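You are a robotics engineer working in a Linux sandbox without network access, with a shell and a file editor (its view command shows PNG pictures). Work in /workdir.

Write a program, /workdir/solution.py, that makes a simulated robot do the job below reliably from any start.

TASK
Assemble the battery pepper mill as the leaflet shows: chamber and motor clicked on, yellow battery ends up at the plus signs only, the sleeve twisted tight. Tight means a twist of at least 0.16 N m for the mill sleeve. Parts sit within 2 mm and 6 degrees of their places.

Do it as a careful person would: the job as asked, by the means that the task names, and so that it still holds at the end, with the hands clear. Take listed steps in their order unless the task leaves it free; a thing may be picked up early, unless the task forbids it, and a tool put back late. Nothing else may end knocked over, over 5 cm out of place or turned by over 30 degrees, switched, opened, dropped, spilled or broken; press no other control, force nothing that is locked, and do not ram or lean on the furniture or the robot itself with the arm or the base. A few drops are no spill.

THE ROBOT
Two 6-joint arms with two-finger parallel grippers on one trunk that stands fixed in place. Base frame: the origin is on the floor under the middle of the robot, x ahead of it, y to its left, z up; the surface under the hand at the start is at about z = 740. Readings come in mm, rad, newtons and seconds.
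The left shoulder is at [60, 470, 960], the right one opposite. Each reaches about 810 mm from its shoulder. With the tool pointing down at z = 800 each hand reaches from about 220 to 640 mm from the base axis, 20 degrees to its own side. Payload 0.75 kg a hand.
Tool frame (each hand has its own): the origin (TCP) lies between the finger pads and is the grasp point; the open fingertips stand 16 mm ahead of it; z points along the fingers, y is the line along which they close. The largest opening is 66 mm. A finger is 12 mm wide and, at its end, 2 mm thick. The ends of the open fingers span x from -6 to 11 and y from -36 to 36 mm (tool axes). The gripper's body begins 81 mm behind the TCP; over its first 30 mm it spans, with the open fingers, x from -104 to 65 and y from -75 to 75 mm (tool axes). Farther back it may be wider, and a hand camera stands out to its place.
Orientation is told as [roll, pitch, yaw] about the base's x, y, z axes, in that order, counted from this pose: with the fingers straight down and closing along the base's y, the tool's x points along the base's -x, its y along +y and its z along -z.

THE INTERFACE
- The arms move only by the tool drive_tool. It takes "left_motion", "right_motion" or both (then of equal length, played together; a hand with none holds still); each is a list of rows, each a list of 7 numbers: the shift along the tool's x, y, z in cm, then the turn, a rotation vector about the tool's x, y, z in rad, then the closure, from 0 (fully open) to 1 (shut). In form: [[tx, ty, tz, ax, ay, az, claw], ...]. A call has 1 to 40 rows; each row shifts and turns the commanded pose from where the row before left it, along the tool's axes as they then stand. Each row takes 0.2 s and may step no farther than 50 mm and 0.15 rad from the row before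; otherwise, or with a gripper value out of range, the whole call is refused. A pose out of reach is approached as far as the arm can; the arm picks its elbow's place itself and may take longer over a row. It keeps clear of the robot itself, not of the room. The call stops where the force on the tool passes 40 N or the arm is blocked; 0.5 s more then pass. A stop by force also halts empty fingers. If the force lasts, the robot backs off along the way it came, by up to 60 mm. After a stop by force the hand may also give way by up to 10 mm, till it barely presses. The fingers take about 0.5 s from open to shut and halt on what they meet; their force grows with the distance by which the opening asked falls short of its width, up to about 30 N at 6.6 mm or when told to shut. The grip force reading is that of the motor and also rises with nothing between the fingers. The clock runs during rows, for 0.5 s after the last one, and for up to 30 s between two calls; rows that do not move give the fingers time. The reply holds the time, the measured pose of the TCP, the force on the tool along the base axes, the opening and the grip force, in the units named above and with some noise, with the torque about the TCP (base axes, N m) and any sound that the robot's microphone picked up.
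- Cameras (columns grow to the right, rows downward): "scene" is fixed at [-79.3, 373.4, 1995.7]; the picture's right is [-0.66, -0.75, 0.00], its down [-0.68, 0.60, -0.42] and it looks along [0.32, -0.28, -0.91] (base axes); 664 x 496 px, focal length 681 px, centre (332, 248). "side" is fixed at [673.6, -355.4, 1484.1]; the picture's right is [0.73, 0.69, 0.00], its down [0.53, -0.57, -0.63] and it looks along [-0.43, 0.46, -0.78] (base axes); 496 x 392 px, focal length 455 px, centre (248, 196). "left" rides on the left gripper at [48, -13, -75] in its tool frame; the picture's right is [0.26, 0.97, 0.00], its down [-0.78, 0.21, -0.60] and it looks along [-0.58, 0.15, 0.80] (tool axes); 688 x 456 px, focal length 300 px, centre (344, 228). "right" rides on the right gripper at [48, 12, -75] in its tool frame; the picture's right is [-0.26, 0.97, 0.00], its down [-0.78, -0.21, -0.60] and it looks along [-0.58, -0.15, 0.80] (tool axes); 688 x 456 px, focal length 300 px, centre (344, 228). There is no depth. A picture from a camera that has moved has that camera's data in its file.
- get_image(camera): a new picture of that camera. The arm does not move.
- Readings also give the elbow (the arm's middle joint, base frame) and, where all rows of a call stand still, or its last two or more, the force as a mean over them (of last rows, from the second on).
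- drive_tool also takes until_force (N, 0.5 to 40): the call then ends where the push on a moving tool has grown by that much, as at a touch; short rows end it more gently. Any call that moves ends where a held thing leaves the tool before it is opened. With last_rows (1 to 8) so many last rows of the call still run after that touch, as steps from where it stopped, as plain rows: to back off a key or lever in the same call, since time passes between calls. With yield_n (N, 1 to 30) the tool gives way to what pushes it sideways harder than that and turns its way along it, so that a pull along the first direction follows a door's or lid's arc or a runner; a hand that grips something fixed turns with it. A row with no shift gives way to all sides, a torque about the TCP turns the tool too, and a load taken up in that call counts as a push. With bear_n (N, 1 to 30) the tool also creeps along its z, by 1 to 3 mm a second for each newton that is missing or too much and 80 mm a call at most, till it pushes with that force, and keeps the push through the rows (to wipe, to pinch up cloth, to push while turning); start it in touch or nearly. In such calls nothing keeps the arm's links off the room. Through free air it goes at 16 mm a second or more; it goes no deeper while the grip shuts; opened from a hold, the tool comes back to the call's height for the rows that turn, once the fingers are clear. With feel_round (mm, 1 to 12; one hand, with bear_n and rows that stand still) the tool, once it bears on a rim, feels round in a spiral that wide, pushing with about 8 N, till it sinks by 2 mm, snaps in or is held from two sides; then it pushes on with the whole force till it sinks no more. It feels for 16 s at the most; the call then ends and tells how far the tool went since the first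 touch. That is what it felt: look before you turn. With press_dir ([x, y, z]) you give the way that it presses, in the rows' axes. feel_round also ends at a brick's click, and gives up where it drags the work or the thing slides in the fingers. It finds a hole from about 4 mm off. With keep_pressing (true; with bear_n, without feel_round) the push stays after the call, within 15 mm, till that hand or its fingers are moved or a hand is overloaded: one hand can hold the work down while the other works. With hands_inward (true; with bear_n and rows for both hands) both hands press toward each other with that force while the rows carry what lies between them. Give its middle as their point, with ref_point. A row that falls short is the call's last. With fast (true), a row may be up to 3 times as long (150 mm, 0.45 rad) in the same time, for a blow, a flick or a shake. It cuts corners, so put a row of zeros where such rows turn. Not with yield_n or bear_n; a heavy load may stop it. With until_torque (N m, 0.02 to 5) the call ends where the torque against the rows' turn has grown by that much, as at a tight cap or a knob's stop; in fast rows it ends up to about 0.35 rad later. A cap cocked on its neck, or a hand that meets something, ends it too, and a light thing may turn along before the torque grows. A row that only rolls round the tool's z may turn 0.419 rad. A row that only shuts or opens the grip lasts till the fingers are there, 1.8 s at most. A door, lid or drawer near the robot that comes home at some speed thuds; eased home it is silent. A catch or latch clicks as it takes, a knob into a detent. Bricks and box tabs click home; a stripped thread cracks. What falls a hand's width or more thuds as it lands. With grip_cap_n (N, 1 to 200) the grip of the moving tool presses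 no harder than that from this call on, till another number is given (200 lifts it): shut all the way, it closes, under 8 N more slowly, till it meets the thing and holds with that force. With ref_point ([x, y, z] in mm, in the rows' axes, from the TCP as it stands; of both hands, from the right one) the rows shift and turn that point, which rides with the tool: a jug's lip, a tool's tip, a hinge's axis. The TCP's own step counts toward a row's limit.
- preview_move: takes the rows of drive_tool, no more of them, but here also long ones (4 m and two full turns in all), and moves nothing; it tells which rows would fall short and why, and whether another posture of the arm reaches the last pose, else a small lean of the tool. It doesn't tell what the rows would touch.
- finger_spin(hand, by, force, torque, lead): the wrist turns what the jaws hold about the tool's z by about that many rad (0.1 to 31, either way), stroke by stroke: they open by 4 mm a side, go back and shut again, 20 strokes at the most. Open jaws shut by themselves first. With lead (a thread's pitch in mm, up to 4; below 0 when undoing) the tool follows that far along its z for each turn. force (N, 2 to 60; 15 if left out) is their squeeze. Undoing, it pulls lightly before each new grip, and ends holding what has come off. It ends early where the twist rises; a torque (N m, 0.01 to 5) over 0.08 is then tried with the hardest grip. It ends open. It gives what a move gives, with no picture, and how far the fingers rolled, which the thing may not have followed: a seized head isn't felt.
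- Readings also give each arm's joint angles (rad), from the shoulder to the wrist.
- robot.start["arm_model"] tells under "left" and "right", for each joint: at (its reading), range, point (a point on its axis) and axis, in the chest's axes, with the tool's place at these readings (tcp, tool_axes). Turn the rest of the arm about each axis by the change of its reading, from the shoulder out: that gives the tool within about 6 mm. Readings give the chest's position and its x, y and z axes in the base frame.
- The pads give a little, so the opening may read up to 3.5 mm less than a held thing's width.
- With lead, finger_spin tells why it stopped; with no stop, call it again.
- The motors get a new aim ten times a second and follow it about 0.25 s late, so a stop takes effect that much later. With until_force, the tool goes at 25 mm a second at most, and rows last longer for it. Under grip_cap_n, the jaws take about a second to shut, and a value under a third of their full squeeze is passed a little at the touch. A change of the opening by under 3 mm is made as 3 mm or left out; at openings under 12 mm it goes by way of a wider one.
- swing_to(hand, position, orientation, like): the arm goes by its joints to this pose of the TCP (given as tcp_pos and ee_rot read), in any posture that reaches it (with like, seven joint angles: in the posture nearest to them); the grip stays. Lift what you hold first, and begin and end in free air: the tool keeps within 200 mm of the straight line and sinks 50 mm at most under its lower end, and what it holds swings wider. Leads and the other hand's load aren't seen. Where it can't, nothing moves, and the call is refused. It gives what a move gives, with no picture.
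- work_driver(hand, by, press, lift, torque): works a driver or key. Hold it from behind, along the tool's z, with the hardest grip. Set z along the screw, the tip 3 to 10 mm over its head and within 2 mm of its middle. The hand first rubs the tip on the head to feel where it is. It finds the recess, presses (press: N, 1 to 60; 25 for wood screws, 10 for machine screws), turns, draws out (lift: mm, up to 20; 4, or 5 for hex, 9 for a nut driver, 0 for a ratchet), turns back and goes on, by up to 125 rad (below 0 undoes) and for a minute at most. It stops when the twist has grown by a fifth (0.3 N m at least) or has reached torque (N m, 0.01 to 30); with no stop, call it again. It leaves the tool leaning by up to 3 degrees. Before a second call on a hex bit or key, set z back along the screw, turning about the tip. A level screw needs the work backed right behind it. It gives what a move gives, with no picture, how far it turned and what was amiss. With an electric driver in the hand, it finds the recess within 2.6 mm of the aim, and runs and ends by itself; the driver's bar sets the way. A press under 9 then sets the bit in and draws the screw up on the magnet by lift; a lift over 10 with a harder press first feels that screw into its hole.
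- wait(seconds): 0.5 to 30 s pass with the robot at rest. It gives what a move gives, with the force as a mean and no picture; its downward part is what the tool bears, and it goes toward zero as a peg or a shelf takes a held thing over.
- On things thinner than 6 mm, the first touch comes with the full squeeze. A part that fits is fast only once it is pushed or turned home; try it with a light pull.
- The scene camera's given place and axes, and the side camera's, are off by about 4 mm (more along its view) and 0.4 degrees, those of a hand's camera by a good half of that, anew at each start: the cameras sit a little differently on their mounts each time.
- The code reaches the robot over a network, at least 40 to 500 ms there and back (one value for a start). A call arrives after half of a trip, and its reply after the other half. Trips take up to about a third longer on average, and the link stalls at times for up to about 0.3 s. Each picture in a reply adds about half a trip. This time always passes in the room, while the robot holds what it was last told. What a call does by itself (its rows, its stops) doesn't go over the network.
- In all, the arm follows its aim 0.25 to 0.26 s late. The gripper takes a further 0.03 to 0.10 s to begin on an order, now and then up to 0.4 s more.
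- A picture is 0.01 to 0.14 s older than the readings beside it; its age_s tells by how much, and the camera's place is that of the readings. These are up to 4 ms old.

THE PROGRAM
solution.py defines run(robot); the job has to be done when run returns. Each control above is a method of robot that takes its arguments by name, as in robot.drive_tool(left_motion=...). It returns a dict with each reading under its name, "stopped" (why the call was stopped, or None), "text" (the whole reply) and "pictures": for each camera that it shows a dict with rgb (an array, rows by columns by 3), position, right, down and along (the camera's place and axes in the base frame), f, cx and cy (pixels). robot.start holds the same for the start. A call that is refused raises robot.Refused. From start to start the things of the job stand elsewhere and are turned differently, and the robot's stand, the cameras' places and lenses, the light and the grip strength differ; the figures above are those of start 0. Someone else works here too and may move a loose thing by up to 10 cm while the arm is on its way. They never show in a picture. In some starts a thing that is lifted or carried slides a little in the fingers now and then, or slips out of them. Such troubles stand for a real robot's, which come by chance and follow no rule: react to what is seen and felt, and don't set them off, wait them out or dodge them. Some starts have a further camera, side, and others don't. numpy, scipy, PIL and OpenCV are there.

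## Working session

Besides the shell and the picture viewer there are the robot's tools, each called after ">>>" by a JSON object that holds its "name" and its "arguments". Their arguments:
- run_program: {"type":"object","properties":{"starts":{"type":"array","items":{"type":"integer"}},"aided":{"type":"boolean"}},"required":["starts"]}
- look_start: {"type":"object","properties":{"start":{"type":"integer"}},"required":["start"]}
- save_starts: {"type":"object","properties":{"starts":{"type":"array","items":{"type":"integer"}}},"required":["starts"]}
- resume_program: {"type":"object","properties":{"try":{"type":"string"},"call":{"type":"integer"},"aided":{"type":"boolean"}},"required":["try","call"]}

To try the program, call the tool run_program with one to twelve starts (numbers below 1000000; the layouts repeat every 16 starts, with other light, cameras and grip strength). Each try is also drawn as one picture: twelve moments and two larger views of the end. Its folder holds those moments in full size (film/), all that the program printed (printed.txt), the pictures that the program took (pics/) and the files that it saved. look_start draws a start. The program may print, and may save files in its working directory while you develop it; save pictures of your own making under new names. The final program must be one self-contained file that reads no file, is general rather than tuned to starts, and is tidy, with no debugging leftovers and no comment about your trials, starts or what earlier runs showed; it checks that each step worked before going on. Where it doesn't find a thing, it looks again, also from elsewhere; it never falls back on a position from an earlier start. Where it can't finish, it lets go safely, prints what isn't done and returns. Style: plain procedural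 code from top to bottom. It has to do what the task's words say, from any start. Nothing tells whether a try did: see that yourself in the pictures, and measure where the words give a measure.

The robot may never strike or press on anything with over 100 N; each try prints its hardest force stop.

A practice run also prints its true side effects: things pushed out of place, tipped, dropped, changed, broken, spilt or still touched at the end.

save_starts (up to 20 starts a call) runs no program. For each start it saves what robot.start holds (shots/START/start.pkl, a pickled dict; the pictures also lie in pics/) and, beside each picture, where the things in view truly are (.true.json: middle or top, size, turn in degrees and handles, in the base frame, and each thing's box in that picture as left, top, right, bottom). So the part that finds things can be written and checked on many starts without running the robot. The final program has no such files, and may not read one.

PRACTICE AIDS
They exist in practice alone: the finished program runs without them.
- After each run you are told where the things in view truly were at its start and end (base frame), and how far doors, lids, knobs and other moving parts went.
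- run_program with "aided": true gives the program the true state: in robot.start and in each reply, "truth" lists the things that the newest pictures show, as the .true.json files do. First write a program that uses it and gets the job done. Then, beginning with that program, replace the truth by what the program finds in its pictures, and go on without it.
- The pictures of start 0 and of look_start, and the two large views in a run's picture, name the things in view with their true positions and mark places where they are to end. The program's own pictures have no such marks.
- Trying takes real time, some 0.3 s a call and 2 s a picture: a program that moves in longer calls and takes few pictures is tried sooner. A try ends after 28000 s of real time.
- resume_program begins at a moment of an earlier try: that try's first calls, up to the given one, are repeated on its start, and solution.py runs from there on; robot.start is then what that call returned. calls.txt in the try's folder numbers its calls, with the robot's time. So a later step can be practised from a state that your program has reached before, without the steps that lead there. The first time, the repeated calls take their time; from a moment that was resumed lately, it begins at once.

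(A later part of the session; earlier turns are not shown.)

```bash
cd /workdir; cat dev/src/f_fit.py dev/src/g_find.py
```

```text
# ---------------------------------------------------------------- fitting a part to pictures

MARCH = np.r_[np.arange(1.0, 8, 1.0), 8 * 1.12 ** np.arange(24)]


def new_part(shape, pos, rot):
    """A part whose pose is given in the base frame, or in the tool frame of the hand that holds it."""
    return Record(shape=shape, pos=np.array(pos, float), rot=rot, hand=None, score=0.0, examined=False)


def middle(part):
    return part.pos + part.rot[:, 2] * part.shape.height / 2


def carrier(part, view=None):
    """The frame that a part's pose is given in, now or at the time of a picture."""
    if part.hand is None:
        return np.zeros(3), np.eye(3)
    return tool_pose(part.hand) if view is None else view.hands[part.hand][:2]


def world_pose(part, view=None):
    pos, rot = carrier(part, view)
    return pos + rot @ part.pos, rot @ part.rot


def model_edges(shape, eye, spacing):
    """Points on the edges that face the eye (part's frame), the edges' directions, and outward normals."""
    count = int(np.clip(2 * np.pi * shape.radius / spacing, 16, 72))
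    azimuth = (np.arange(count) + 0.5)[:, None] * 2 * np.pi / count
    sight = np.stack(np.broadcast_arrays(eye[0] * np.cos(azimuth) + eye[1] * np.sin(azimuth), eye[2]),
                     axis=-1) - shape.corners
    way_in, normal_in = np.roll(shape.ways, 1, axis=0), np.roll(shape.normals, 1, axis=0)
    bisector = unit(normal_in + shape.normals)
    before, after, across = ((sight * n).sum(axis=-1) > 0 for n in (normal_in, shape.normals, bisector))
    early = shape.corners - shape.chamfers[:, None] * way_in
    late = shape.corners + shape.chamfers[:, None] * shape.ways
    on_wall = np.where(np.abs(normal_in[:, :1]) > np.abs(shape.normals[:, :1]), early, late)
    spot = np.where((before == after)[..., None], 0.7 * on_wall + 0.15 * (early + late),
                    np.where((before == across)[..., None], late, early))
    shown = (before | after) & (shape.corners[:, 0] > 0)
    shown &= np.diff(np.floor(np.arange(count + 1)[:, None] * shape.corners[:, 0] / shape.radius), axis=0) > 0
    points = [ring_points(spot[..., 0], spot[..., 1], azimuth)[shown]]
    ways = [ring_points(np.ones(len(early)), 0.0, azimuth + np.pi / 2)[shown]]
    normals = [ring_points(bisector[:, 0], bisector[:, 1], azimuth)[shown]]
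    for a, b, normal in zip(late, np.roll(early, -1, axis=0), shape.normals):
        cosine = (a[0] - normal[1] * (eye[2] - a[1]) / max(normal[0], 1e-6)) / max(np.hypot(*eye[:2]), 1e-6)
        if normal[0] > 0.3 and abs(cosine) < 0.97:
            count = int(norm(b - a) / spacing + 0.7)
            line = a + (b - a) * (np.arange(count)[:, None] + 0.5) / max(count, 1)
            for angle in np.arctan2(eye[1], eye[0]) + np.arccos(cosine) * np.array([1, -1]):
                points.append(ring_points(line[:, 0], line[:, 1], angle))
                ways.append(np.tile(ring_points(*unit(b - a), angle), (count, 1)))
                normals.append(np.tile(ring_points(*normal, angle), (count, 1)))
    edges = np.array([np.concatenate(points), np.concatenate(ways), np.concatenate(normals)])
    if shape.marks is not None:
        facing = (unit(eye - shape.marks[0]) * shape.marks[2]).sum(axis=1) > 0.25
        edges = np.concatenate([edges, shape.marks[:, facing]], axis=1)
    return edges


def behind_part(part, view, points):
    """Which points (base frame) a part hides in a picture. Clear plastic hides nothing."""
    pos, rot = world_pose(part, view)
    local, shape = (points - pos) @ rot, part.shape
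    toward = unit((view.pos - pos) @ rot - local)
    centre = np.array([0, 0, shape.height / 2]) - local
    along, size = (centre * toward).sum(axis=1), np.hypot(shape.radius, shape.height / 2)
    near = ((centre ** 2).sum(axis=1) - along ** 2 < size ** 2) & (along > -size)
    lengths = (along[near, None] - size).clip(min=0) + MARCH
    marched = local[near, None] + lengths[..., None] * toward[near, None]
    inside = shape_distance(shape, marched) < 0
    if shape is CHAMBER:
        inside &= marched[..., 2] > 37
    near[near] = inside.any(axis=1)
    return near


def visible(view, points, parts):
    """Which points a picture shows, with the grippers and these parts in the way."""
    shown = in_picture(view, *project(view, points))
    shown[shown] = ~behind_grippers(view, points[shown])
    for part in parts:
        shown[shown] = ~behind_part(part, view, points[shown])
    return shown


def turn_to_labels(motor, views, others):
    """Turns the motor's model about its axis until its labels lie on those in the pictures."""
    azimuths = np.radians(np.arange(0, 360, 3))
    sign, seen = np.zeros(len(azimuths)), np.zeros(len(azimuths))
    for view, height in itertools.product(views, (LABEL_FROM + 3, LABEL_TO - 3)):
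        pos, rot = world_pose(motor, view)
        points = pos + ring_points(23.0, height, azimuths) @ rot.T
        facing = (unit(view.pos - points) * (ring_points(1.0, 0.0, azimuths) @ rot.T)).sum(axis=1)
        weight, pixels = facing.clip(min=0) * visible(view, points, others), project(view, points)[0][None]
        sign += weight * (sample(layers(view)['yellow'], pixels) - sample(layers(view)['green'], pixels))[0] / 255
        seen += weight
    off = azimuths[:60, None] - azimuths
    pattern = np.sign(np.cos(2 * off)) * (np.abs(wrap(4 * off)) < 4 * LABEL_SPAN)
    match = 2 * pattern @ sign - np.abs(pattern) @ seen
    if np.abs(sign).sum() > 3:
        motor.rot = motor.rot @ about(2, wrap(2 * azimuths[match.argmax()]) / 2)


def edge_evidence(part, pivot, view, drift, others, spread):
    """For each visible edge point: how it moves with the pose and with the picture, and the edges near it.

    The drift is the number of pixels by which the whole picture is taken to be shifted.
    """
    pos, rot = world_pose(part, view)
    origin, frame = carrier(part, view)
    pixel_size = max(norm(origin + frame @ middle(part) - view.pos), 60) / view.f
    points, ways, normals = (a @ rot.T for a in model_edges(part.shape, (view.pos - pos) @ rot, 4 * pixel_size))
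    keep = visible(view, pos + points + 0.6 * normals, others)
    if keep.sum() < 6:
        return None
    points, ways = pos + points[keep], ways[keep]
    pixels, depth = project(view, points)
    by_point = pixel_slopes(view, pixels, depth)
    along = unit(np.einsum('nij,nj->ni', by_point, ways))
    across = along[:, ::-1] * [1, -1]
    by_shift = np.einsum('ni,nij->nj', across, by_point)
    slopes = np.c_[by_shift @ frame, np.cross(points - origin - frame @ pivot, by_shift) @ frame, across]
    reach = int(np.clip(2 * np.percentile(norm(slopes * spread), 80) + 3, 4, 30))
    offsets = np.arange(-reach, reach + 1.0)
    line = (pixels + drift)[:, None] + offsets[:, None] * across[:, None]
    strip = [sample(layers(view)['tone'], line + k * along[:, None]) for k in (-1.5, 0, 1.5)]
    strength = norm(np.gradient(sum(strip), axis=1)) / 3
    lengthwise = norm(strip[2] - strip[0]) / 3
    left, mid, right = strength[:, :-2], strength[:, 1:-1], strength[:, 2:]
    clean = (mid - 1.5 * lengthwise[:, 1:-1]).clip(min=0)
    weight = np.where((mid > left) & (mid >= right), clean ** 2 / (clean ** 2 + 3.0 ** 2), 0)
    colours = [colour for zone in part.shape.zones for colour in zone[0]]
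    if 'steel' not in colours:
        likeness = sample(colour_map(view, colours), line)
        weight *= 0.2 + 0.8 * ndimage.maximum_filter1d(likeness, 5, axis=1)[:, 1:-1] / 255
    found = offsets[1:-1] + np.clip(0.5 * (left - right) / np.minimum(left - 2 * mid + right, -1e-6), -1, 1)
    best = np.argsort(-weight, axis=1)[:, :5]
    return slopes, np.take_along_axis(found, best, axis=1), np.take_along_axis(weight, best, axis=1)


def best_shift(slopes, found, weight, pull, starts):
    """The change that lays most edge points on edges, in units of its spread, tried from several starts."""
    slopes, found, weight = (a.astype(np.float32) for a in (slopes, found, weight))
    shift = np.random.default_rng(0).normal(size=(starts, len(pull))).astype(np.float32)
    shift[0] = 0
    for width in (3.0, 2.5, 2.0, 1.6, 1.3, 1.0, 0.8, 0.7) if starts > 1 else (1.0, 0.8, 0.7, 0.7):
        match = weight / (1 + ((found - (shift @ slopes.T)[:, :, None]) / (2 * width)) ** 2) ** 3
        kept = np.argsort(-match.max(axis=2).mean(axis=1))[:max(1, len(shift) * 3 // 4)]
        share = match[kept] / (match[kept].sum(axis=2, keepdims=True) + 0.3) / (10 * width ** 2)
        normal = (slopes.T * share.sum(axis=2)[:, None]) @ slopes + np.eye(len(pull))
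        shift = np.linalg.solve(normal, ((share * found).sum(axis=2) @ slopes + pull)[..., None])[..., 0]
        shift = shift.astype(np.float32)
    return shift[0], np.linalg.inv(normal[0])


def fit_groups(groups, views, others=(), slop=0.4, starts=30):
    """Moves rigid groups of parts to where their edges lie in the pictures, and scores each part from 0 to 1.

    A group is a list of parts with its spread, which tells how far it may be off: shifts, and turns
    about its first part's middle, in its carrier's axes. All pictures but the last may themselves
    be off by the slop. Gives the covariance of the groups' poses.
    """
    parts, first = [part for group, _ in groups for part in group], 6 * len(groups)
    others = parts + [other for other in others if other not in parts]
    slops = [slop * view.f / max(norm(world_pose(parts[0], view)[0] - view.pos), 80) for view in views[:-1]]
    spreads = np.concatenate([spread for _, spread in groups] + [np.repeat(slops + [1e-3], 2)])
    total = np.zeros(len(spreads))
    for stage in range(3):
        evidence = []
        for (g, (group, _)), (v, view) in itertools.product(enumerate(groups), enumerate(views)):
            columns = np.r_[6 * g:6 * g + 6, first + 2 * v:first + 2 * v + 2]
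            for part in group:
                part.score, part.support = 0.0, 0
                seen = edge_evidence(part, middle(group[0]), view, total[columns[6:]], others,
                                     spreads[columns] * (stage == 0))
                if seen:
                    evidence.append((np.full(len(seen[0]), parts.index(part)),
                                     seen[0] @ np.diag(spreads)[columns], *seen[1:]))
        if not evidence:
            return np.diag(spreads[:first] ** 2)
        owner, slopes, found, weight = (np.concatenate(e) for e in zip(*evidence))
        some = slice(None, None, len(slopes) // 700 + 1 if stage == 0 else 1)
        shift, doubt = best_shift(slopes[some], found[some], weight[some], -total / spreads, 1 if stage else starts)
        total += shift * spreads
        for (group, _), change in zip(groups, (shift * spreads)[:first].reshape(-1, 6)):
            centre, rot = middle(group[0]), turn(change[3:])
            for part in group:
                part.pos, part.rot = centre + change[:3] + rot @ (part.pos - centre), rot @ part.rot
    match = (weight / (1 + ((found - (slopes @ shift)[:, None]) / 1.6) ** 2) ** 2).max(axis=1)
    for i, part in enumerate(parts):
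        part.support = (owner == i).sum()
        part.score = match[owner == i].sum() / (part.support + 10)
    print('DEV fit', [(p.shape.name, round(float(p.score), 2), int(p.support)) for p in parts], (total[:first].reshape(-1, 6) * [1, 1, 1, 57.3, 57.3, 57.3]).round(1).tolist(), total[first:-2].round(1)) if LOUD else 0  # DEV
    return (doubt * np.outer(spreads, spreads))[:first, :first]


def fit_part(part, views, shift, swing, others=(), **options):
    """Fits one part that may be off by about this shift and swing in any direction. Gives its score."""
    if part.shape is MOTOR:
        turn_to_labels(part, views, [other for other in others if other is not part])
    fit_groups([([part], np.r_[np.ones(3) * shift, np.ones(3) * swing])], views, others, **options)
    return part.score


# ---------------------------------------------------------------- finding things on the table

AREA_LOW, AREA_HIGH = np.array([160.0, -480.0]), np.array([740.0, 600.0])
CELL = 2.0
STANDING = (FOOT, RING, SHAFT, CHAMBER)


def mean_colours(views, points, colours):
    """How like each colour some points look, on average over the pictures that show them."""
    flat = points.reshape(-1, 3).astype(np.float32)
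    total, count = np.zeros((len(flat), len(colours)), np.float32), np.full(len(flat), len(views) / 30, np.float32)
    for view in views:
        pixels, depth = project(view, flat)
        index = np.flatnonzero(in_picture(view, pixels, depth))
        columns, rows = np.rint(pixels[index]).astype(int).T
        clear = covered_pixels(view, WORLD.stands)[rows, columns] == 0
        total[index[clear]] += np.dstack([layers(view)[c] for c in colours])[rows[clear], columns[clear]]
        count[index[clear]] += 1
    return {c: (total[:, i] / count / 255).reshape(points.shape[:-1]) for i, c in enumerate(colours)}


def find_stands(views):
    """The standing leaflets, each from a plane of printed points and the white paper along it."""
    rng, stands = np.random.default_rng(0), []
    points = WORLD.landmarks[WORLD.landmarks[:, 2] > TABLE + 40]
    WORLD.stands = []
    while len(points) >= 12:
        a, b, c = points[rng.integers(len(points), size=(3, 400))]
        normals = unit(np.cross(b - a, c - a) + 1e-9)
        on_plane = np.abs(normals @ points.T - (normals * a).sum(axis=1, keepdims=True)) < 3
        on_plane &= (np.abs(np.abs(normals[:, 2:]) - 0.4) < 0.3)
        printed = points[on_plane[on_plane.sum(axis=1).argmax()]]
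        if len(printed) < 12 or np.ptp(printed[:, 2]) < 60:
            break
        centre = np.median(printed, axis=0)
        normal = np.linalg.svd(printed - printed.mean(axis=0), full_matrices=False)[2][2]
        normal *= np.sign(normal[2])
        across = unit(np.cross(UP, normal))
        rising = np.cross(normal, across) / np.cross(normal, across)[2]
        base = centre - normal * np.dot(centre - printed.mean(axis=0), normal) + (TABLE - centre[2]) * rising
        spots = np.arange(-450.0, 450.0, 5)
        paper = mean_colours(views, base + spots[:, None, None] * across
                             + np.arange(8.0, 40, 4)[:, None] * rising, ['pale'])['pale'].mean(axis=1) > 0.45
        known = np.percentile((printed - base) @ across, [3, 97])
        runs = ndimage.label(ndimage.binary_closing(paper | ((spots > known[0]) & (spots < known[1])), np.ones(7)))[0]
        ends = spots[runs == runs[np.abs(spots - known.mean()).argmin()]][[0, -1]] + [-5, 5]
        ridge = max(printed[:, 2].max() + 15 - TABLE, 265) * rising
        stands.append(hull([base + end * across + step for end in ends
                            for step in (-10 * rising, ridge, ridge * [2, 2, 0] - 10 * UP)]))
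        points = points[solid_distance(stands[-1], points) > 15]
    WORLD.stands = stands


def cells(points):
    """Indices into the height map."""
    index = np.clip((points[..., :2] - AREA_LOW) / CELL + 0.5, 0, np.array(WORLD.floor.shape) - 1).astype(int)
    return index[..., 0], index[..., 1]


def grid_points(low, high, step, heights):
    return np.stack(np.meshgrid(np.arange(low[0], high[0], step), np.arange(low[1], high[1], step), heights,
                                indexing='ij'), axis=-1)


def find_boards(views):
    """The height map of the table with the boards on it."""
    wood = mean_colours(views, grid_points(AREA_LOW, AREA_HIGH, CELL, [BOARD])[:, :, 0], ['board'])['board']
    wood = cv2.morphologyEx(cv2.morphologyEx((wood > 0.4).astype(np.uint8), cv2.MORPH_CLOSE, np.ones((5, 5))),
                            cv2.MORPH_OPEN, np.ones((7, 7)))
    boards = np.zeros_like(wood)
    for outline in cv2.findContours(wood, cv2.RETR_EXTERNAL, cv2.CHAIN_APPROX_SIMPLE)[0]:
        box = cv2.boxPoints(cv2.minAreaRect(outline))
        filled = cv2.contourArea(outline) > 0.7 * cv2.contourArea(box)
        if cv2.contourArea(outline) * CELL ** 2 > 80 * 80:
            cv2.fillPoly(boards, [np.rint(box).astype(np.int32) if filled else outline], 1)
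    WORLD.floor = np.where(cv2.dilate(boards, np.ones((3, 3))) > 0, BOARD, TABLE)


def cradle(battery):
    """The four posts that a battery lies between."""
    along, across = battery.rot[:, 2], np.cross(UP, battery.rot[:, 2])
    return [hull([middle(battery) + a * i * along + b * j * across + c * UP
                  for a in (13, 18.5) for b in (7.5, 13) for c in (-9, 2)]) for i in (1, -1) for j in (1, -1)]


def colour_volume(views, low, high, voxel):
    points = grid_points(low, high, voxel, TABLE + voxel * np.arange(0.5, 24 if voxel > 5 else 20))
    return Record(points=points, voxel=voxel,
                  colours=mean_colours(views, points, ['red', 'green', 'yellow', 'steel', 'dark']))


def take_out(volume, part):
    """Removes the colour that a known part accounts for."""
    local = (volume.points - part.pos) @ part.rot
    within = ((np.hypot(local[..., 0], local[..., 1]) < part.shape.radius + 4)
              & (np.abs(local[..., 2] - part.shape.height / 2) < part.shape.height / 2 + 4))
    for colour in volume.colours.values():
        colour[within] = 0


def upright_to(axes):
    """Rotations that take the z axis to these directions."""
    return about(2, np.arctan2(axes[..., 1], axes[..., 0])) @ about(1, np.arccos(axes[..., 2].clip(-1, 1)))


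def resting_height(shape, axes):
    """How high a part's middle lies over its lowest point."""
    rise = axes[..., 2, None]
    return (shape.corners[:, 0] * np.sqrt(1 - rise.clip(-1, 1) ** 2)
            - (shape.corners[:, 1] - shape.height / 2) * rise).max(axis=-1)


def at_rest(shape, centres, axes):
    """The middles of parts with these axes, once they are set down on the table and the boards."""
    down = unit(axes * axes[:, 2:] - UP + [1e-6, 0, 0])
    heights = np.linspace(-0.5, 0.5, 7) * shape.height
    underside = (centres * [1, 1, 0])[:, None] + heights[:, None] * axes[:, None] + 0.9 * shape.radius * down[:, None]
    return np.c_[centres[:, :2], (WORLD.floor[cells(underside)] - underside[..., 2]).max(axis=1)]


def colour_guesses(shape, volume, count):
    """Likely resting poses of a part: its colours have to fill it and to end at its surface."""
    rng = np.random.default_rng(0)
    cloud = rng.uniform(-1, 1, (40000, 3)) * (np.array([shape.radius, shape.radius, shape.height / 2]) + 12)
    heights = cloud[:, 2] + shape.height / 2
    gaps = shape_distance(shape, np.c_[cloud[:, :2], heights])
    outside = np.abs(cloud[:, 2]) > shape.height / 2
    outside |= norm(cloud[:, :2]) > shape.radius * (shape is not SHAFT)
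    fields = [np.maximum.reduce([volume.colours[c] for c in zone[0]]) for zone in shape.zones]
    either = np.maximum.reduce(fields)
    insides = [cloud[(gaps < 0) & (heights > low) & (heights < high)][:40] for _, low, high in shape.zones]
    shell = cloud[outside & (gaps > 5) & (gaps < 12)][:60]

    def scores(centres, axes):
        centres = at_rest(shape, centres, axes)
        start, turns = centres[:, None] - volume.points[0, 0, 0], upright_to(axes)

        def values(field, points):
            index = np.rint((start + points @ turns.transpose(0, 2, 1)) / volume.voxel).astype(int)
            return field[tuple(np.clip(index, 0, np.array(field.shape) - 1).transpose(2, 0, 1))]
        raised = centres[:, 2] - WORLD.floor[cells(centres)] - resting_height(shape, np.rint(axes * UP))
        return (np.prod([values(*zone).mean(axis=1) for zone in zip(fields, insides)], axis=0) ** (1 / len(fields))
                - 0.7 * np.sqrt((values(either, shell) ** 2).mean(axis=1)) - 0.015 * raised.clip(min=0))

    size = max(2, int(1.3 * shape.radius / volume.voxel))
    peaks = ndimage.uniform_filter(fields[0], size)[:, :, 1:int(45 / volume.voxel)].max(axis=2)
    seeds = volume.points[:, :, 0].reshape(-1, 3)[np.argsort(-peaks.ravel())[:peaks.size // 16]]
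    lying = [heading(a) for a in np.arange(16) * np.pi / 8]
    axes = np.array([UP, -UP] + lying + [unit(UP + 0.45 * way) for way in lying[::2]])
    table = np.array([scores(seeds, np.tile(axis, (len(seeds), 1))) for axis in axes])
    best, starts = table.max(axis=0), []
    for _ in range(40):
        i = best.argmax()
        starts += [np.r_[seeds[i], axes[k]] for k in (0, 1, *np.argsort(-table[2:, i])[:5] + 2)]
        best[norm(seeds - seeds[i]) < 6 + shape.radius / 2] = -1
    centres, axes = np.hsplit(np.array(starts), 2)
    value, upright = scores(centres, axes), np.abs(axes[:, 2]) > 0.99
    for step in 0.96 ** np.arange(60):
        tried = (centres + step * (2 + shape.height / 10) * rng.normal(size=centres.shape),
                 unit(axes + 0.14 * step * rng.normal(size=axes.shape) * [1, 1, 0.3] * ~upright[:, None]))
        gain = scores(*tried)
        better = gain > value
        for kept, new in zip((centres, axes, value), tried + (gain,)):
            kept[better] = new[better]
    centres, guesses = at_rest(shape, centres, axes), []
    rank = value + 0.08 * (axes[:, 2] > 0.99 if shape in STANDING else np.abs(axes[:, 2]) < 0.2)
    while len(guesses) < count and rank.max() > 0.05:
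        i = rank.argmax()
        guesses.append(new_part(shape, centres[i] - axes[i] * shape.height / 2, upright_to(axes[i])))
        guesses[-1].colour = value[i]
        near = norm(centres - centres[i]) < 10 + shape.height / 4
        rank[near] -= np.where(axes[near] @ axes[i] > 0.93, 1, 0.04)
    return guesses


def best_views(part, views, others, count=8):
    """The pictures that show most of a part, and from nearest."""
    cloud = middle(part) + 0.6 * part.shape.radius * np.vstack([np.eye(3), -np.eye(3)])
    worth = [visible(view, cloud, others).mean() / norm(view.pos - middle(part)) for view in views]
    return [views[i] for i in np.argsort(worth)[::-1][:count] if worth[i] > 0]


def flipped(part):
    rot = part.rot @ about(0, np.pi)
    return new_part(part.shape, middle(part) - rot[:, 2] * part.shape.height / 2, rot)


def is_resting(part):
    return TABLE - 4 < middle(part)[2] - resting_height(part.shape, part.rot[:, 2]) < BOARD + 4


def candidates(shape, volume, views, known):
    """Matches for a part that is not among the known ones, the likeliest first."""
    found = []
    for guess in colour_guesses(shape, volume, 24):
        near, swing = best_views(guess, views, known), 3.0 / max(shape.height / 2, shape.radius + 5)
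        if not near:
            continue
        fit_part(guess, near, max(2.5, shape.height / 25), swing, known, starts=50)
        twins = [guess]
        if guess.score > 0.12 and shape is not BATTERY:
            twins.append(flipped(guess))
            if shape.height > 2.5 * shape.radius:
                twins += [new_part(shape, twin.pos + way * shape.height / 9 * twin.rot[:, 2], twin.rot)
                          for twin in twins for way in (1, -1)]
            for twin in twins:
                fit_part(twin, near, 2.5, swing, known)
        part = max(twins, key=lambda twin: twin.score * twin.support ** 0.5 * is_resting(twin))
        part.worth = part.score * min(part.support / 150, 1) + 0.2 * guess.colour
        print('DEV guess', shape.name, middle(part), part.rot[:, 2], '%.2f %.2f %d' % (part.score, guess.colour, part.support), [(round(t.score, 2), t.support) for t in twins]) if LOUD > 2 else 0  # DEV
        if is_resting(part):
            found.append(part)
            if part.worth > (0.78 if shape is RING else 0.52):
                break
    return sorted(found, key=lambda part: -part.worth)
```

```bash
cd /workdir; cat dev/src/n_search.py dev/src/o_main.py dev/src/z_dev.py dev/h.py dev/full.py dev/build.py dev/load.py dev/lg.sh
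```

```text
# ---------------------------------------------------------------- searching the table

WANTED = [SLEEVE, FOOT, MOTOR, BATTERY, BATTERY, BATTERY, BATTERY, RING, CHAMBER, SHAFT]


def missing():
    """The shapes of the parts whose places are not known, the most telling ones first."""
    shapes = list(WANTED)
    for part in WORLD.parts:
        shapes.remove(part.shape)
    return shapes


def survey():
    """Pictures of the table from both hands. Each further survey is taken from somewhat other places."""
    rng, views = np.random.default_rng(WORLD.surveys), []
    scatter = np.array([25, 25, 0, 10, 3, 10]) * (WORLD.surveys > 0)
    WORLD.surveys += 1
    for hand in HANDS:
        park(OTHER[hand])
        if not ARM[hand].held:
            set_opening(hand, FULL_OPENING)
        for pose in rng.normal(SURVEY, scatter):
            for rise in (0, 40, 80, 120):
                q = mirrored_posture(hand, pose + [0, 0, rise, 0, 0, 0])
                path = leeway(q) > 0.02 and clearance(hand, q, load=ARM[hand].held)[0] > 25 and plan_path(hand, q)
                if path:
                    take_path(hand, path)
                    views.append(steady_look(hand))
                    break
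        park(hand)
    return views


def find_mill(views, volume):
    """Fits the mill to a survey: where it was, or else wherever something as red as its foot stands."""
    foot = WORLD.mill[0]
    was = foot.pos
    for spot in [was] + [guess.pos for guess in colour_guesses(FOOT, volume, 8) if abs(guess.rot[2, 2]) > 0.9]:
        shift = (spot - foot.pos) * [1, 1, 0]
        for part in WORLD.mill:
            part.pos = part.pos + shift
        near = best_views(WORLD.mill[-1], views, others_than(*WORLD.mill))
        if refit([(WORLD.mill, ON_TABLE * 1.5)], near, starts=50):
            if max(part.score * min(part.support / 150, 1) for part in WORLD.mill) > SURE:
                return
    shift = was - foot.pos
    for part in WORLD.mill:
        part.pos = part.pos + shift
    raise Trouble('the mill is not to be seen standing on the table')


def search():
    """Looks over the table, checks that the known parts are in their places, and finds the others."""
    views = survey()
    if not WORLD.calibrated:
        if not calibrate(views):
            for hand in HANDS:
                set_calibration(hand, np.zeros(30))
            raise Trouble('the pictures do not agree well enough to calibrate the arms')
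        WORLD.calibrated = True
        find_stands(views)
        find_boards(views)
    fine, coarse = (colour_volume(views, AREA_LOW, AREA_HIGH, voxel) for voxel in (3.5, 7))
    for part in [part for part in others_than(*WORLD.mill) if not part.hand]:
        if not refit([([part], ON_TABLE)], best_views(part, views, others_than(part))):
            WORLD.parts.remove(part)
        else:
            take_out(coarse, part)
    if WORLD.mill:
        find_mill(views, coarse)
    WORLD.in_doubt = False
    for part, volume in itertools.product(WORLD.parts, (fine, coarse)):
        if not part.hand:
            take_out(volume, part)
    for shape in missing():
        found = candidates(shape, coarse if shape.radius * shape.height > 1000 and shape is not CHAMBER else fine,
                           views, WORLD.parts)
        found = [part for part in found if part.worth > 0.3 and not any(
            decoy.shape is shape and norm(middle(decoy) - middle(part)) < 12 for decoy in WORLD.decoys)]
        print('DEV found', shape.name, [(middle(p).round().tolist(), round(float(p.worth), 2)) for p in found[:2]])  # DEV
        for part in found[:1]:
            WORLD.parts.append(part)
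            take_out(fine, part)
            take_out(coarse, part)
            if shape is BATTERY and WORLD.floor[cells(middle(part))] == BOARD:
                WORLD.posts += cradle(part)
    if missing():
        raise Trouble('not to be seen: ' + ', '.join(shape.name for shape in missing()))


# ---------------------------------------------------------------- the job

MOST_STEPS, MOST_TROUBLES = 45, 14


def left_to_do():
    todo = [f'put on the {shape.name}' for shape, _ in ORDER[max(len(WORLD.mill), 1):]]
    return todo + ['twist the sleeve tight'] * (not WORLD.tight) + ['click the motor on again'] * WORLD.motor_loose


def next_step():
    if WORLD.in_doubt or missing():
        search()
    elif not WORLD.mill:
        set_up_foot()
    elif len(WORLD.mill) < len(ORDER):
        add_part(*ORDER[len(WORLD.mill)])
    else:
        tighten()


def clear_hands():
    """Gets both hands into free air. A part that has left the fingers counts as lost."""
    for hand in (HOLDER, TURNER):
        arm = ARM[hand]
        pause()
        if arm.held and not holds(hand, arm.held.shape):
            WORLD.parts.remove(arm.held)
            arm.held = None
        if not arm.held and arm.claw == 1:
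            drive(hand, [arm.read - SAG])
            set_opening(hand, min(arm.width + 24, FULL_OPENING))
        withdraw(hand)


def set_down_all():
    for hand in HANDS:
        part = ARM[hand].held
        place = part and stopover(part, lambda place: 1.0)[3]
        if place:
            put_down(hand, place)


def attempt(action):
    """Carries out an action and tells whether it worked; if not, it prints why."""
    try:
        action()
        return True
    except (Trouble, WORLD.robot.Refused) as trouble:
        print(f'{WORLD.reply["t"]:.0f} s: {trouble}')
        return False


def run(robot):
    start_arms(robot)
    vars(WORLD).update(parts=[], mill=[], stands=[], posts=[], decoys=[], surveys=0, twists=0,
                       calibrated=False, in_doubt=False, tight=False, motor_loose=False,
                       floor=np.full(grid_points(AREA_LOW, AREA_HIGH, CELL, [TABLE]).shape[:2], TABLE))
    work()


def work():
    troubles = 0
    for _ in range(MOST_STEPS):
        if not left_to_do() or troubles > MOST_TROUBLES:
            break
        if not attempt(next_step):
            troubles += 1
            attempt(clear_hands)
        step_done()  # DEV
    for action in (set_down_all, clear_hands, lambda: park(HOLDER), lambda: park(TURNER)):
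        attempt(action)
    print('Not done: ' + ', '.join(left_to_do()) if left_to_do() else 'The mill is assembled and twisted tight.')


# ---------------------------------------------------------------- dev helpers
import pickle, time, base64, zlib
np.set_printoptions(precision=2, suppress=True, linewidth=200)
import builtins, traceback
def print(*a, **k):
    with open('log.txt', 'a') as f: builtins.print(*a, file=f)
class Spy:
    def __init__(self, robot, n=0):
        self.robot = robot; self.start = robot.start; self.Refused = robot.Refused; self.n = n; self.truth = robot.start.get('truth')
    def __getattr__(self, name):
        def call(**kw):
            r = getattr(self.robot, name)(**kw); self.n += 1
            if name == 'get_image' and r.get('truth'): self.truth = r['truth']
            if name != 'get_image':
                std = ('stops so far', 't:', 'left_', 'right_', 'chest', 'left joints', 'right joints', 'truth')
                extra = [l for l in r['text'].split('\n') if not l.startswith(std)]
                if extra: print('   #%d %s %s: %s' % (self.n, name, {k: v for k, v in kw.items() if 'motion' not in k}, ' | '.join(extra)[:600]))
            return r
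        return call
VIEWS = []
def slim(v):
    return Record(**{k: x for k, x in vars(v).items() if k in ('camera','rgb','f','centre','pos','rot','given_pos','given_rot','reads','widths','hands','tag','n')}, layers={})
def checkpoint(name):
    w = {k: v for k, v in vars(WORLD).items() if k not in ('robot', 'reply', 'views')}
    dump('ck_' + name, (WORLD.robot.n, ARM, w)); print('CHECKPOINT', name, 'call', WORLD.robot.n, 't', WORLD.reply['t'])
def restore(robot, blob):
    n, arms, w = undump(zlib.decompress(base64.b64decode(blob)))
    ARM.update(arms); [vars(a).setdefault('slack', np.zeros(6)) for a in ARM.values()]; vars(WORLD).update(w); WORLD.robot = Spy(robot, n); WORLD.sounds = ''
    take_readings(robot.start if 't' in robot.start else WORLD.robot.wait(seconds=0.5))
_look = look
def look(camera):
    v = _look(camera); v.n = WORLD.robot.n; VIEWS.append(v); return v
def dump_views(name='views'):
    dump(name, (ARM, [slim(v) for v in VIEWS]))

class Pk(pickle.Pickler):
    def persistent_id(self,o):
        if o is Record: return 'Record'
        if isinstance(o,Record) and hasattr(o,'field'): return 'S'+o.name
class Unpk(pickle.Unpickler):
    def persistent_load(self,k):
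        return Record if k=='Record' else {s.name:s for s in (FOOT,RING,SHAFT,CHAMBER,MOTOR,BATTERY,SLEEVE)}[k[1:]]
    def find_class(self,m,n):
        return Record if n=='SimpleNamespace' else super().find_class(m,n)
def dump(name,obj):
    with open(name+'.pkl','wb') as f: Pk(f).dump(obj)
def undump(f):
    import io
    return Unpk(open(f,'rb') if isinstance(f,str) else io.BytesIO(f)).load()
LOUD=True
TRACE=[]
def T(az,dip,roll): return tool_axes(*np.radians([az,dip,roll]))
def snap(c,tag):
    v=look(c); v.tag=tag; print('pic',len(VIEWS)-1,c,tag,v.n); return v
def state(tag=''):
    print('STATE',tag,'t',WORLD.reply['t'],[(p.shape.name,middle(p).round(1).tolist()) for p in WORLD.mill])
def guarded(f):
    def g(robot):
        try: f(robot)
        except Exception: print(traceback.format_exc())
        dump_views()
    return g
_fit_groups=fit_groups
FITS=[]
def fit_groups(groups,views,*a,**k):
    r=_fit_groups(groups,views,*a,**k)
    if LOUD: FITS.append(([Record(**vars(p)) for g,_ in groups for p in g],[VIEWS.index(v) for v in views if v in VIEWS]))
    return r
_dump_views=dump_views
def dump_views():
    _dump_views(); dump('fits',FITS)
def step_done():
    pause(); WORLD.nstep=getattr(WORLD,'nstep',0)+1; checkpoint('%d'%WORLD.nstep); print('=== mill',len(WORLD.mill),WORLD.mill and WORLD.mill[0].pos.round(1),'cpu %.0f'%time.process_time())
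_run=run
@guarded
def run(robot):
    global LOUD; LOUD=2
    if 'BLOB' in globals():
        restore(robot,BLOB); work()
    else: _run(Spy(robot))
    builtins.print(left_to_do())
import sys,glob,base64,zlib,os
# usage: build.py experiment.py [checkpoint.pkl]   |   build.py final
src=''.join(open(f).read() for f in sorted(glob.glob('dev/src/[a-y]_*.py')))
if sys.argv[1]=='final':
    src=''.join(l for l in src.splitlines(True) if not l.rstrip().endswith('# DEV'))
else:
    src+=open('dev/src/z_dev.py').read()
    if len(sys.argv)>2: src+='BLOB=%r\n'%base64.b64encode(zlib.compress(open(sys.argv[2],'rb').read())).decode()
    src+=open('dev/h.py').read()+open(sys.argv[1]).read()
compile(src,'solution.py','exec')
open('solution.py','w').write(src.rstrip()+'\n')
import glob,sys,json
sys.path.insert(0,'dev')
for _f in sorted(glob.glob('dev/src/[a-z]_*.py')): exec(compile(open(_f).read(),_f,'exec'))
from mosaic import mosaic
print=builtins.print; LOUD=False
def load_views(f):
    a,V=undump(f); ARM.update(a); [set_calibration(h,np.r_[x.offset,np.zeros(18),x.mount]) for h,x in a.items() if not hasattr(x,'base')]; V=[v for v in V if v.camera in HANDS]
    for v in V:
        v.layers={}
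        if not hasattr(v,'hands'): v.hands={v.camera:(v.tool_pos,v.tool_rot,v.width)}; v.reads={v.camera:v.read}; v.widths={v.camera:v.width}
    return V
def overlay(v,parts,focus=None,n=420,zoom=1.5,g=0.75,size=None):
    focus=focus or parts[0]; p,R=world_pose(focus,v); c,d=project(v,p+R[:,2]*focus.shape.height/2)
    r=(size or zoom*np.hypot(focus.shape.radius,focus.shape.height/2))/max(d,50)*v.f
    M=np.array([[2*r/n,0,c[0]-r],[0,2*r/n,c[1]-r]])
    im=cv2.warpAffine(v.rgb[...,::-1],M,(n,n),flags=cv2.INTER_CUBIC|cv2.WARP_INVERSE_MAP)
    im=np.clip((im/255.)**g*270,0,255).astype(np.uint8)
    for part in parts:
        p,R=world_pose(part,v); P,W,N=model_edges(part.shape,(v.pos-p)@R,max(d,50)/v.f*r/20)[:3]; P=P@R.T+p; Q=P+0.6*N@R.T
        k=~behind_grippers(v,Q)
        for o in parts: k&=~behind_part(o,v,Q)
        for x in (project(v,P[k])[0]-c+r)*n/(2*r):
            if np.abs(x).max()<3000: cv2.circle(im,(int(x[0]*8),int(x[1]*8)),8,(255,255,0) if part is focus else (255,0,255),-1,cv2.LINE_AA,3)
    return im
RUNS={int(f.split('start')[-1])%16:f for f in glob.glob('runs/006_start*')+glob.glob('runs/009_start*')}
def load_survey(s):
    V=load_views(RUNS[s]+'/views.pkl')
    n,a,w=undump('dev/cal/%d.pkl'%s); ARM.update(a); vars(WORLD).update(w); [place_view(v) for v in V]
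    for v in V: v.hands={v.camera:v.hands[v.camera]}
    return V
def truth(s):
    out={}
    for f in glob.glob('shots/%d/pics/*.true.json'%s):
        d=json.load(open(f)); d=d if isinstance(d,list) else d.get('things',d)
        for t in d:
            k=[k for k in ('foot','ring','shaft','chamber','motor','sleeve','leaflet') if t['name'].endswith(k) or t['name']==k+' unit'] or (['battery'] if t['name']=='battery' else [])
            m=t.get('centre')
            if k and all(norm(np.array(m)-x)>2 for x in out.get(k[0],[])): out.setdefault(k[0],[]).append(np.array(m,float))
    return out
SHAPES={s.name:s for s in (FOOT,RING,SHAFT,CHAMBER,MOTOR,BATTERY,SLEEVE)}

def true_things(s):
    out=[]
    for f in glob.glob('shots/%d/pics/*.true.json'%s):
        for t in json.load(open(f))['things']:
            if 'centre' in t and all(t['name']!=o['name'] or norm(np.array(t['centre'])-o['centre'])>2 for o in out): out.append(t)
    return out
NAMES={'mill foot':FOOT,'burr ring':RING,'burr shaft':SHAFT,'pepper chamber':CHAMBER,'motor unit':MOTOR,'battery':BATTERY,'mill sleeve':SLEEVE}
def true_parts(s):
    out=[]
    for t in true_things(s):
        if t['name'] in NAMES:
            sh=NAMES[t['name']]; ax=heading(np.radians(t['yaw']+90),np.radians(90-t['tilt']))
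            out.append(new_part(sh,np.array(t['centre'])-ax*sh.height/2,upright_to(ax))); out[-1].true=np.array(t['centre']); out[-1].t=t
    return out
def load_ck(f):
    n,a,w=undump(f); ARM.update(a); vars(WORLD).update(w); WORLD.reply={'t':0}
#!/bin/bash
# lg.sh RUN [from-regex] [lines] : compact log
f=$(ls -d runs/$1*)/log.txt
sed -E 's/np\.(float|int)(32|64)//g; s/\(\(([0-9.]+)\)/(\1/g' $f | grep -vE "${X:-^DEV (fit|glide|centre|press)}" | awk -v p="${2:-.}" '$0~p{s=1} s' | head -${3:-60} | cut -c1-${W:-200}
```

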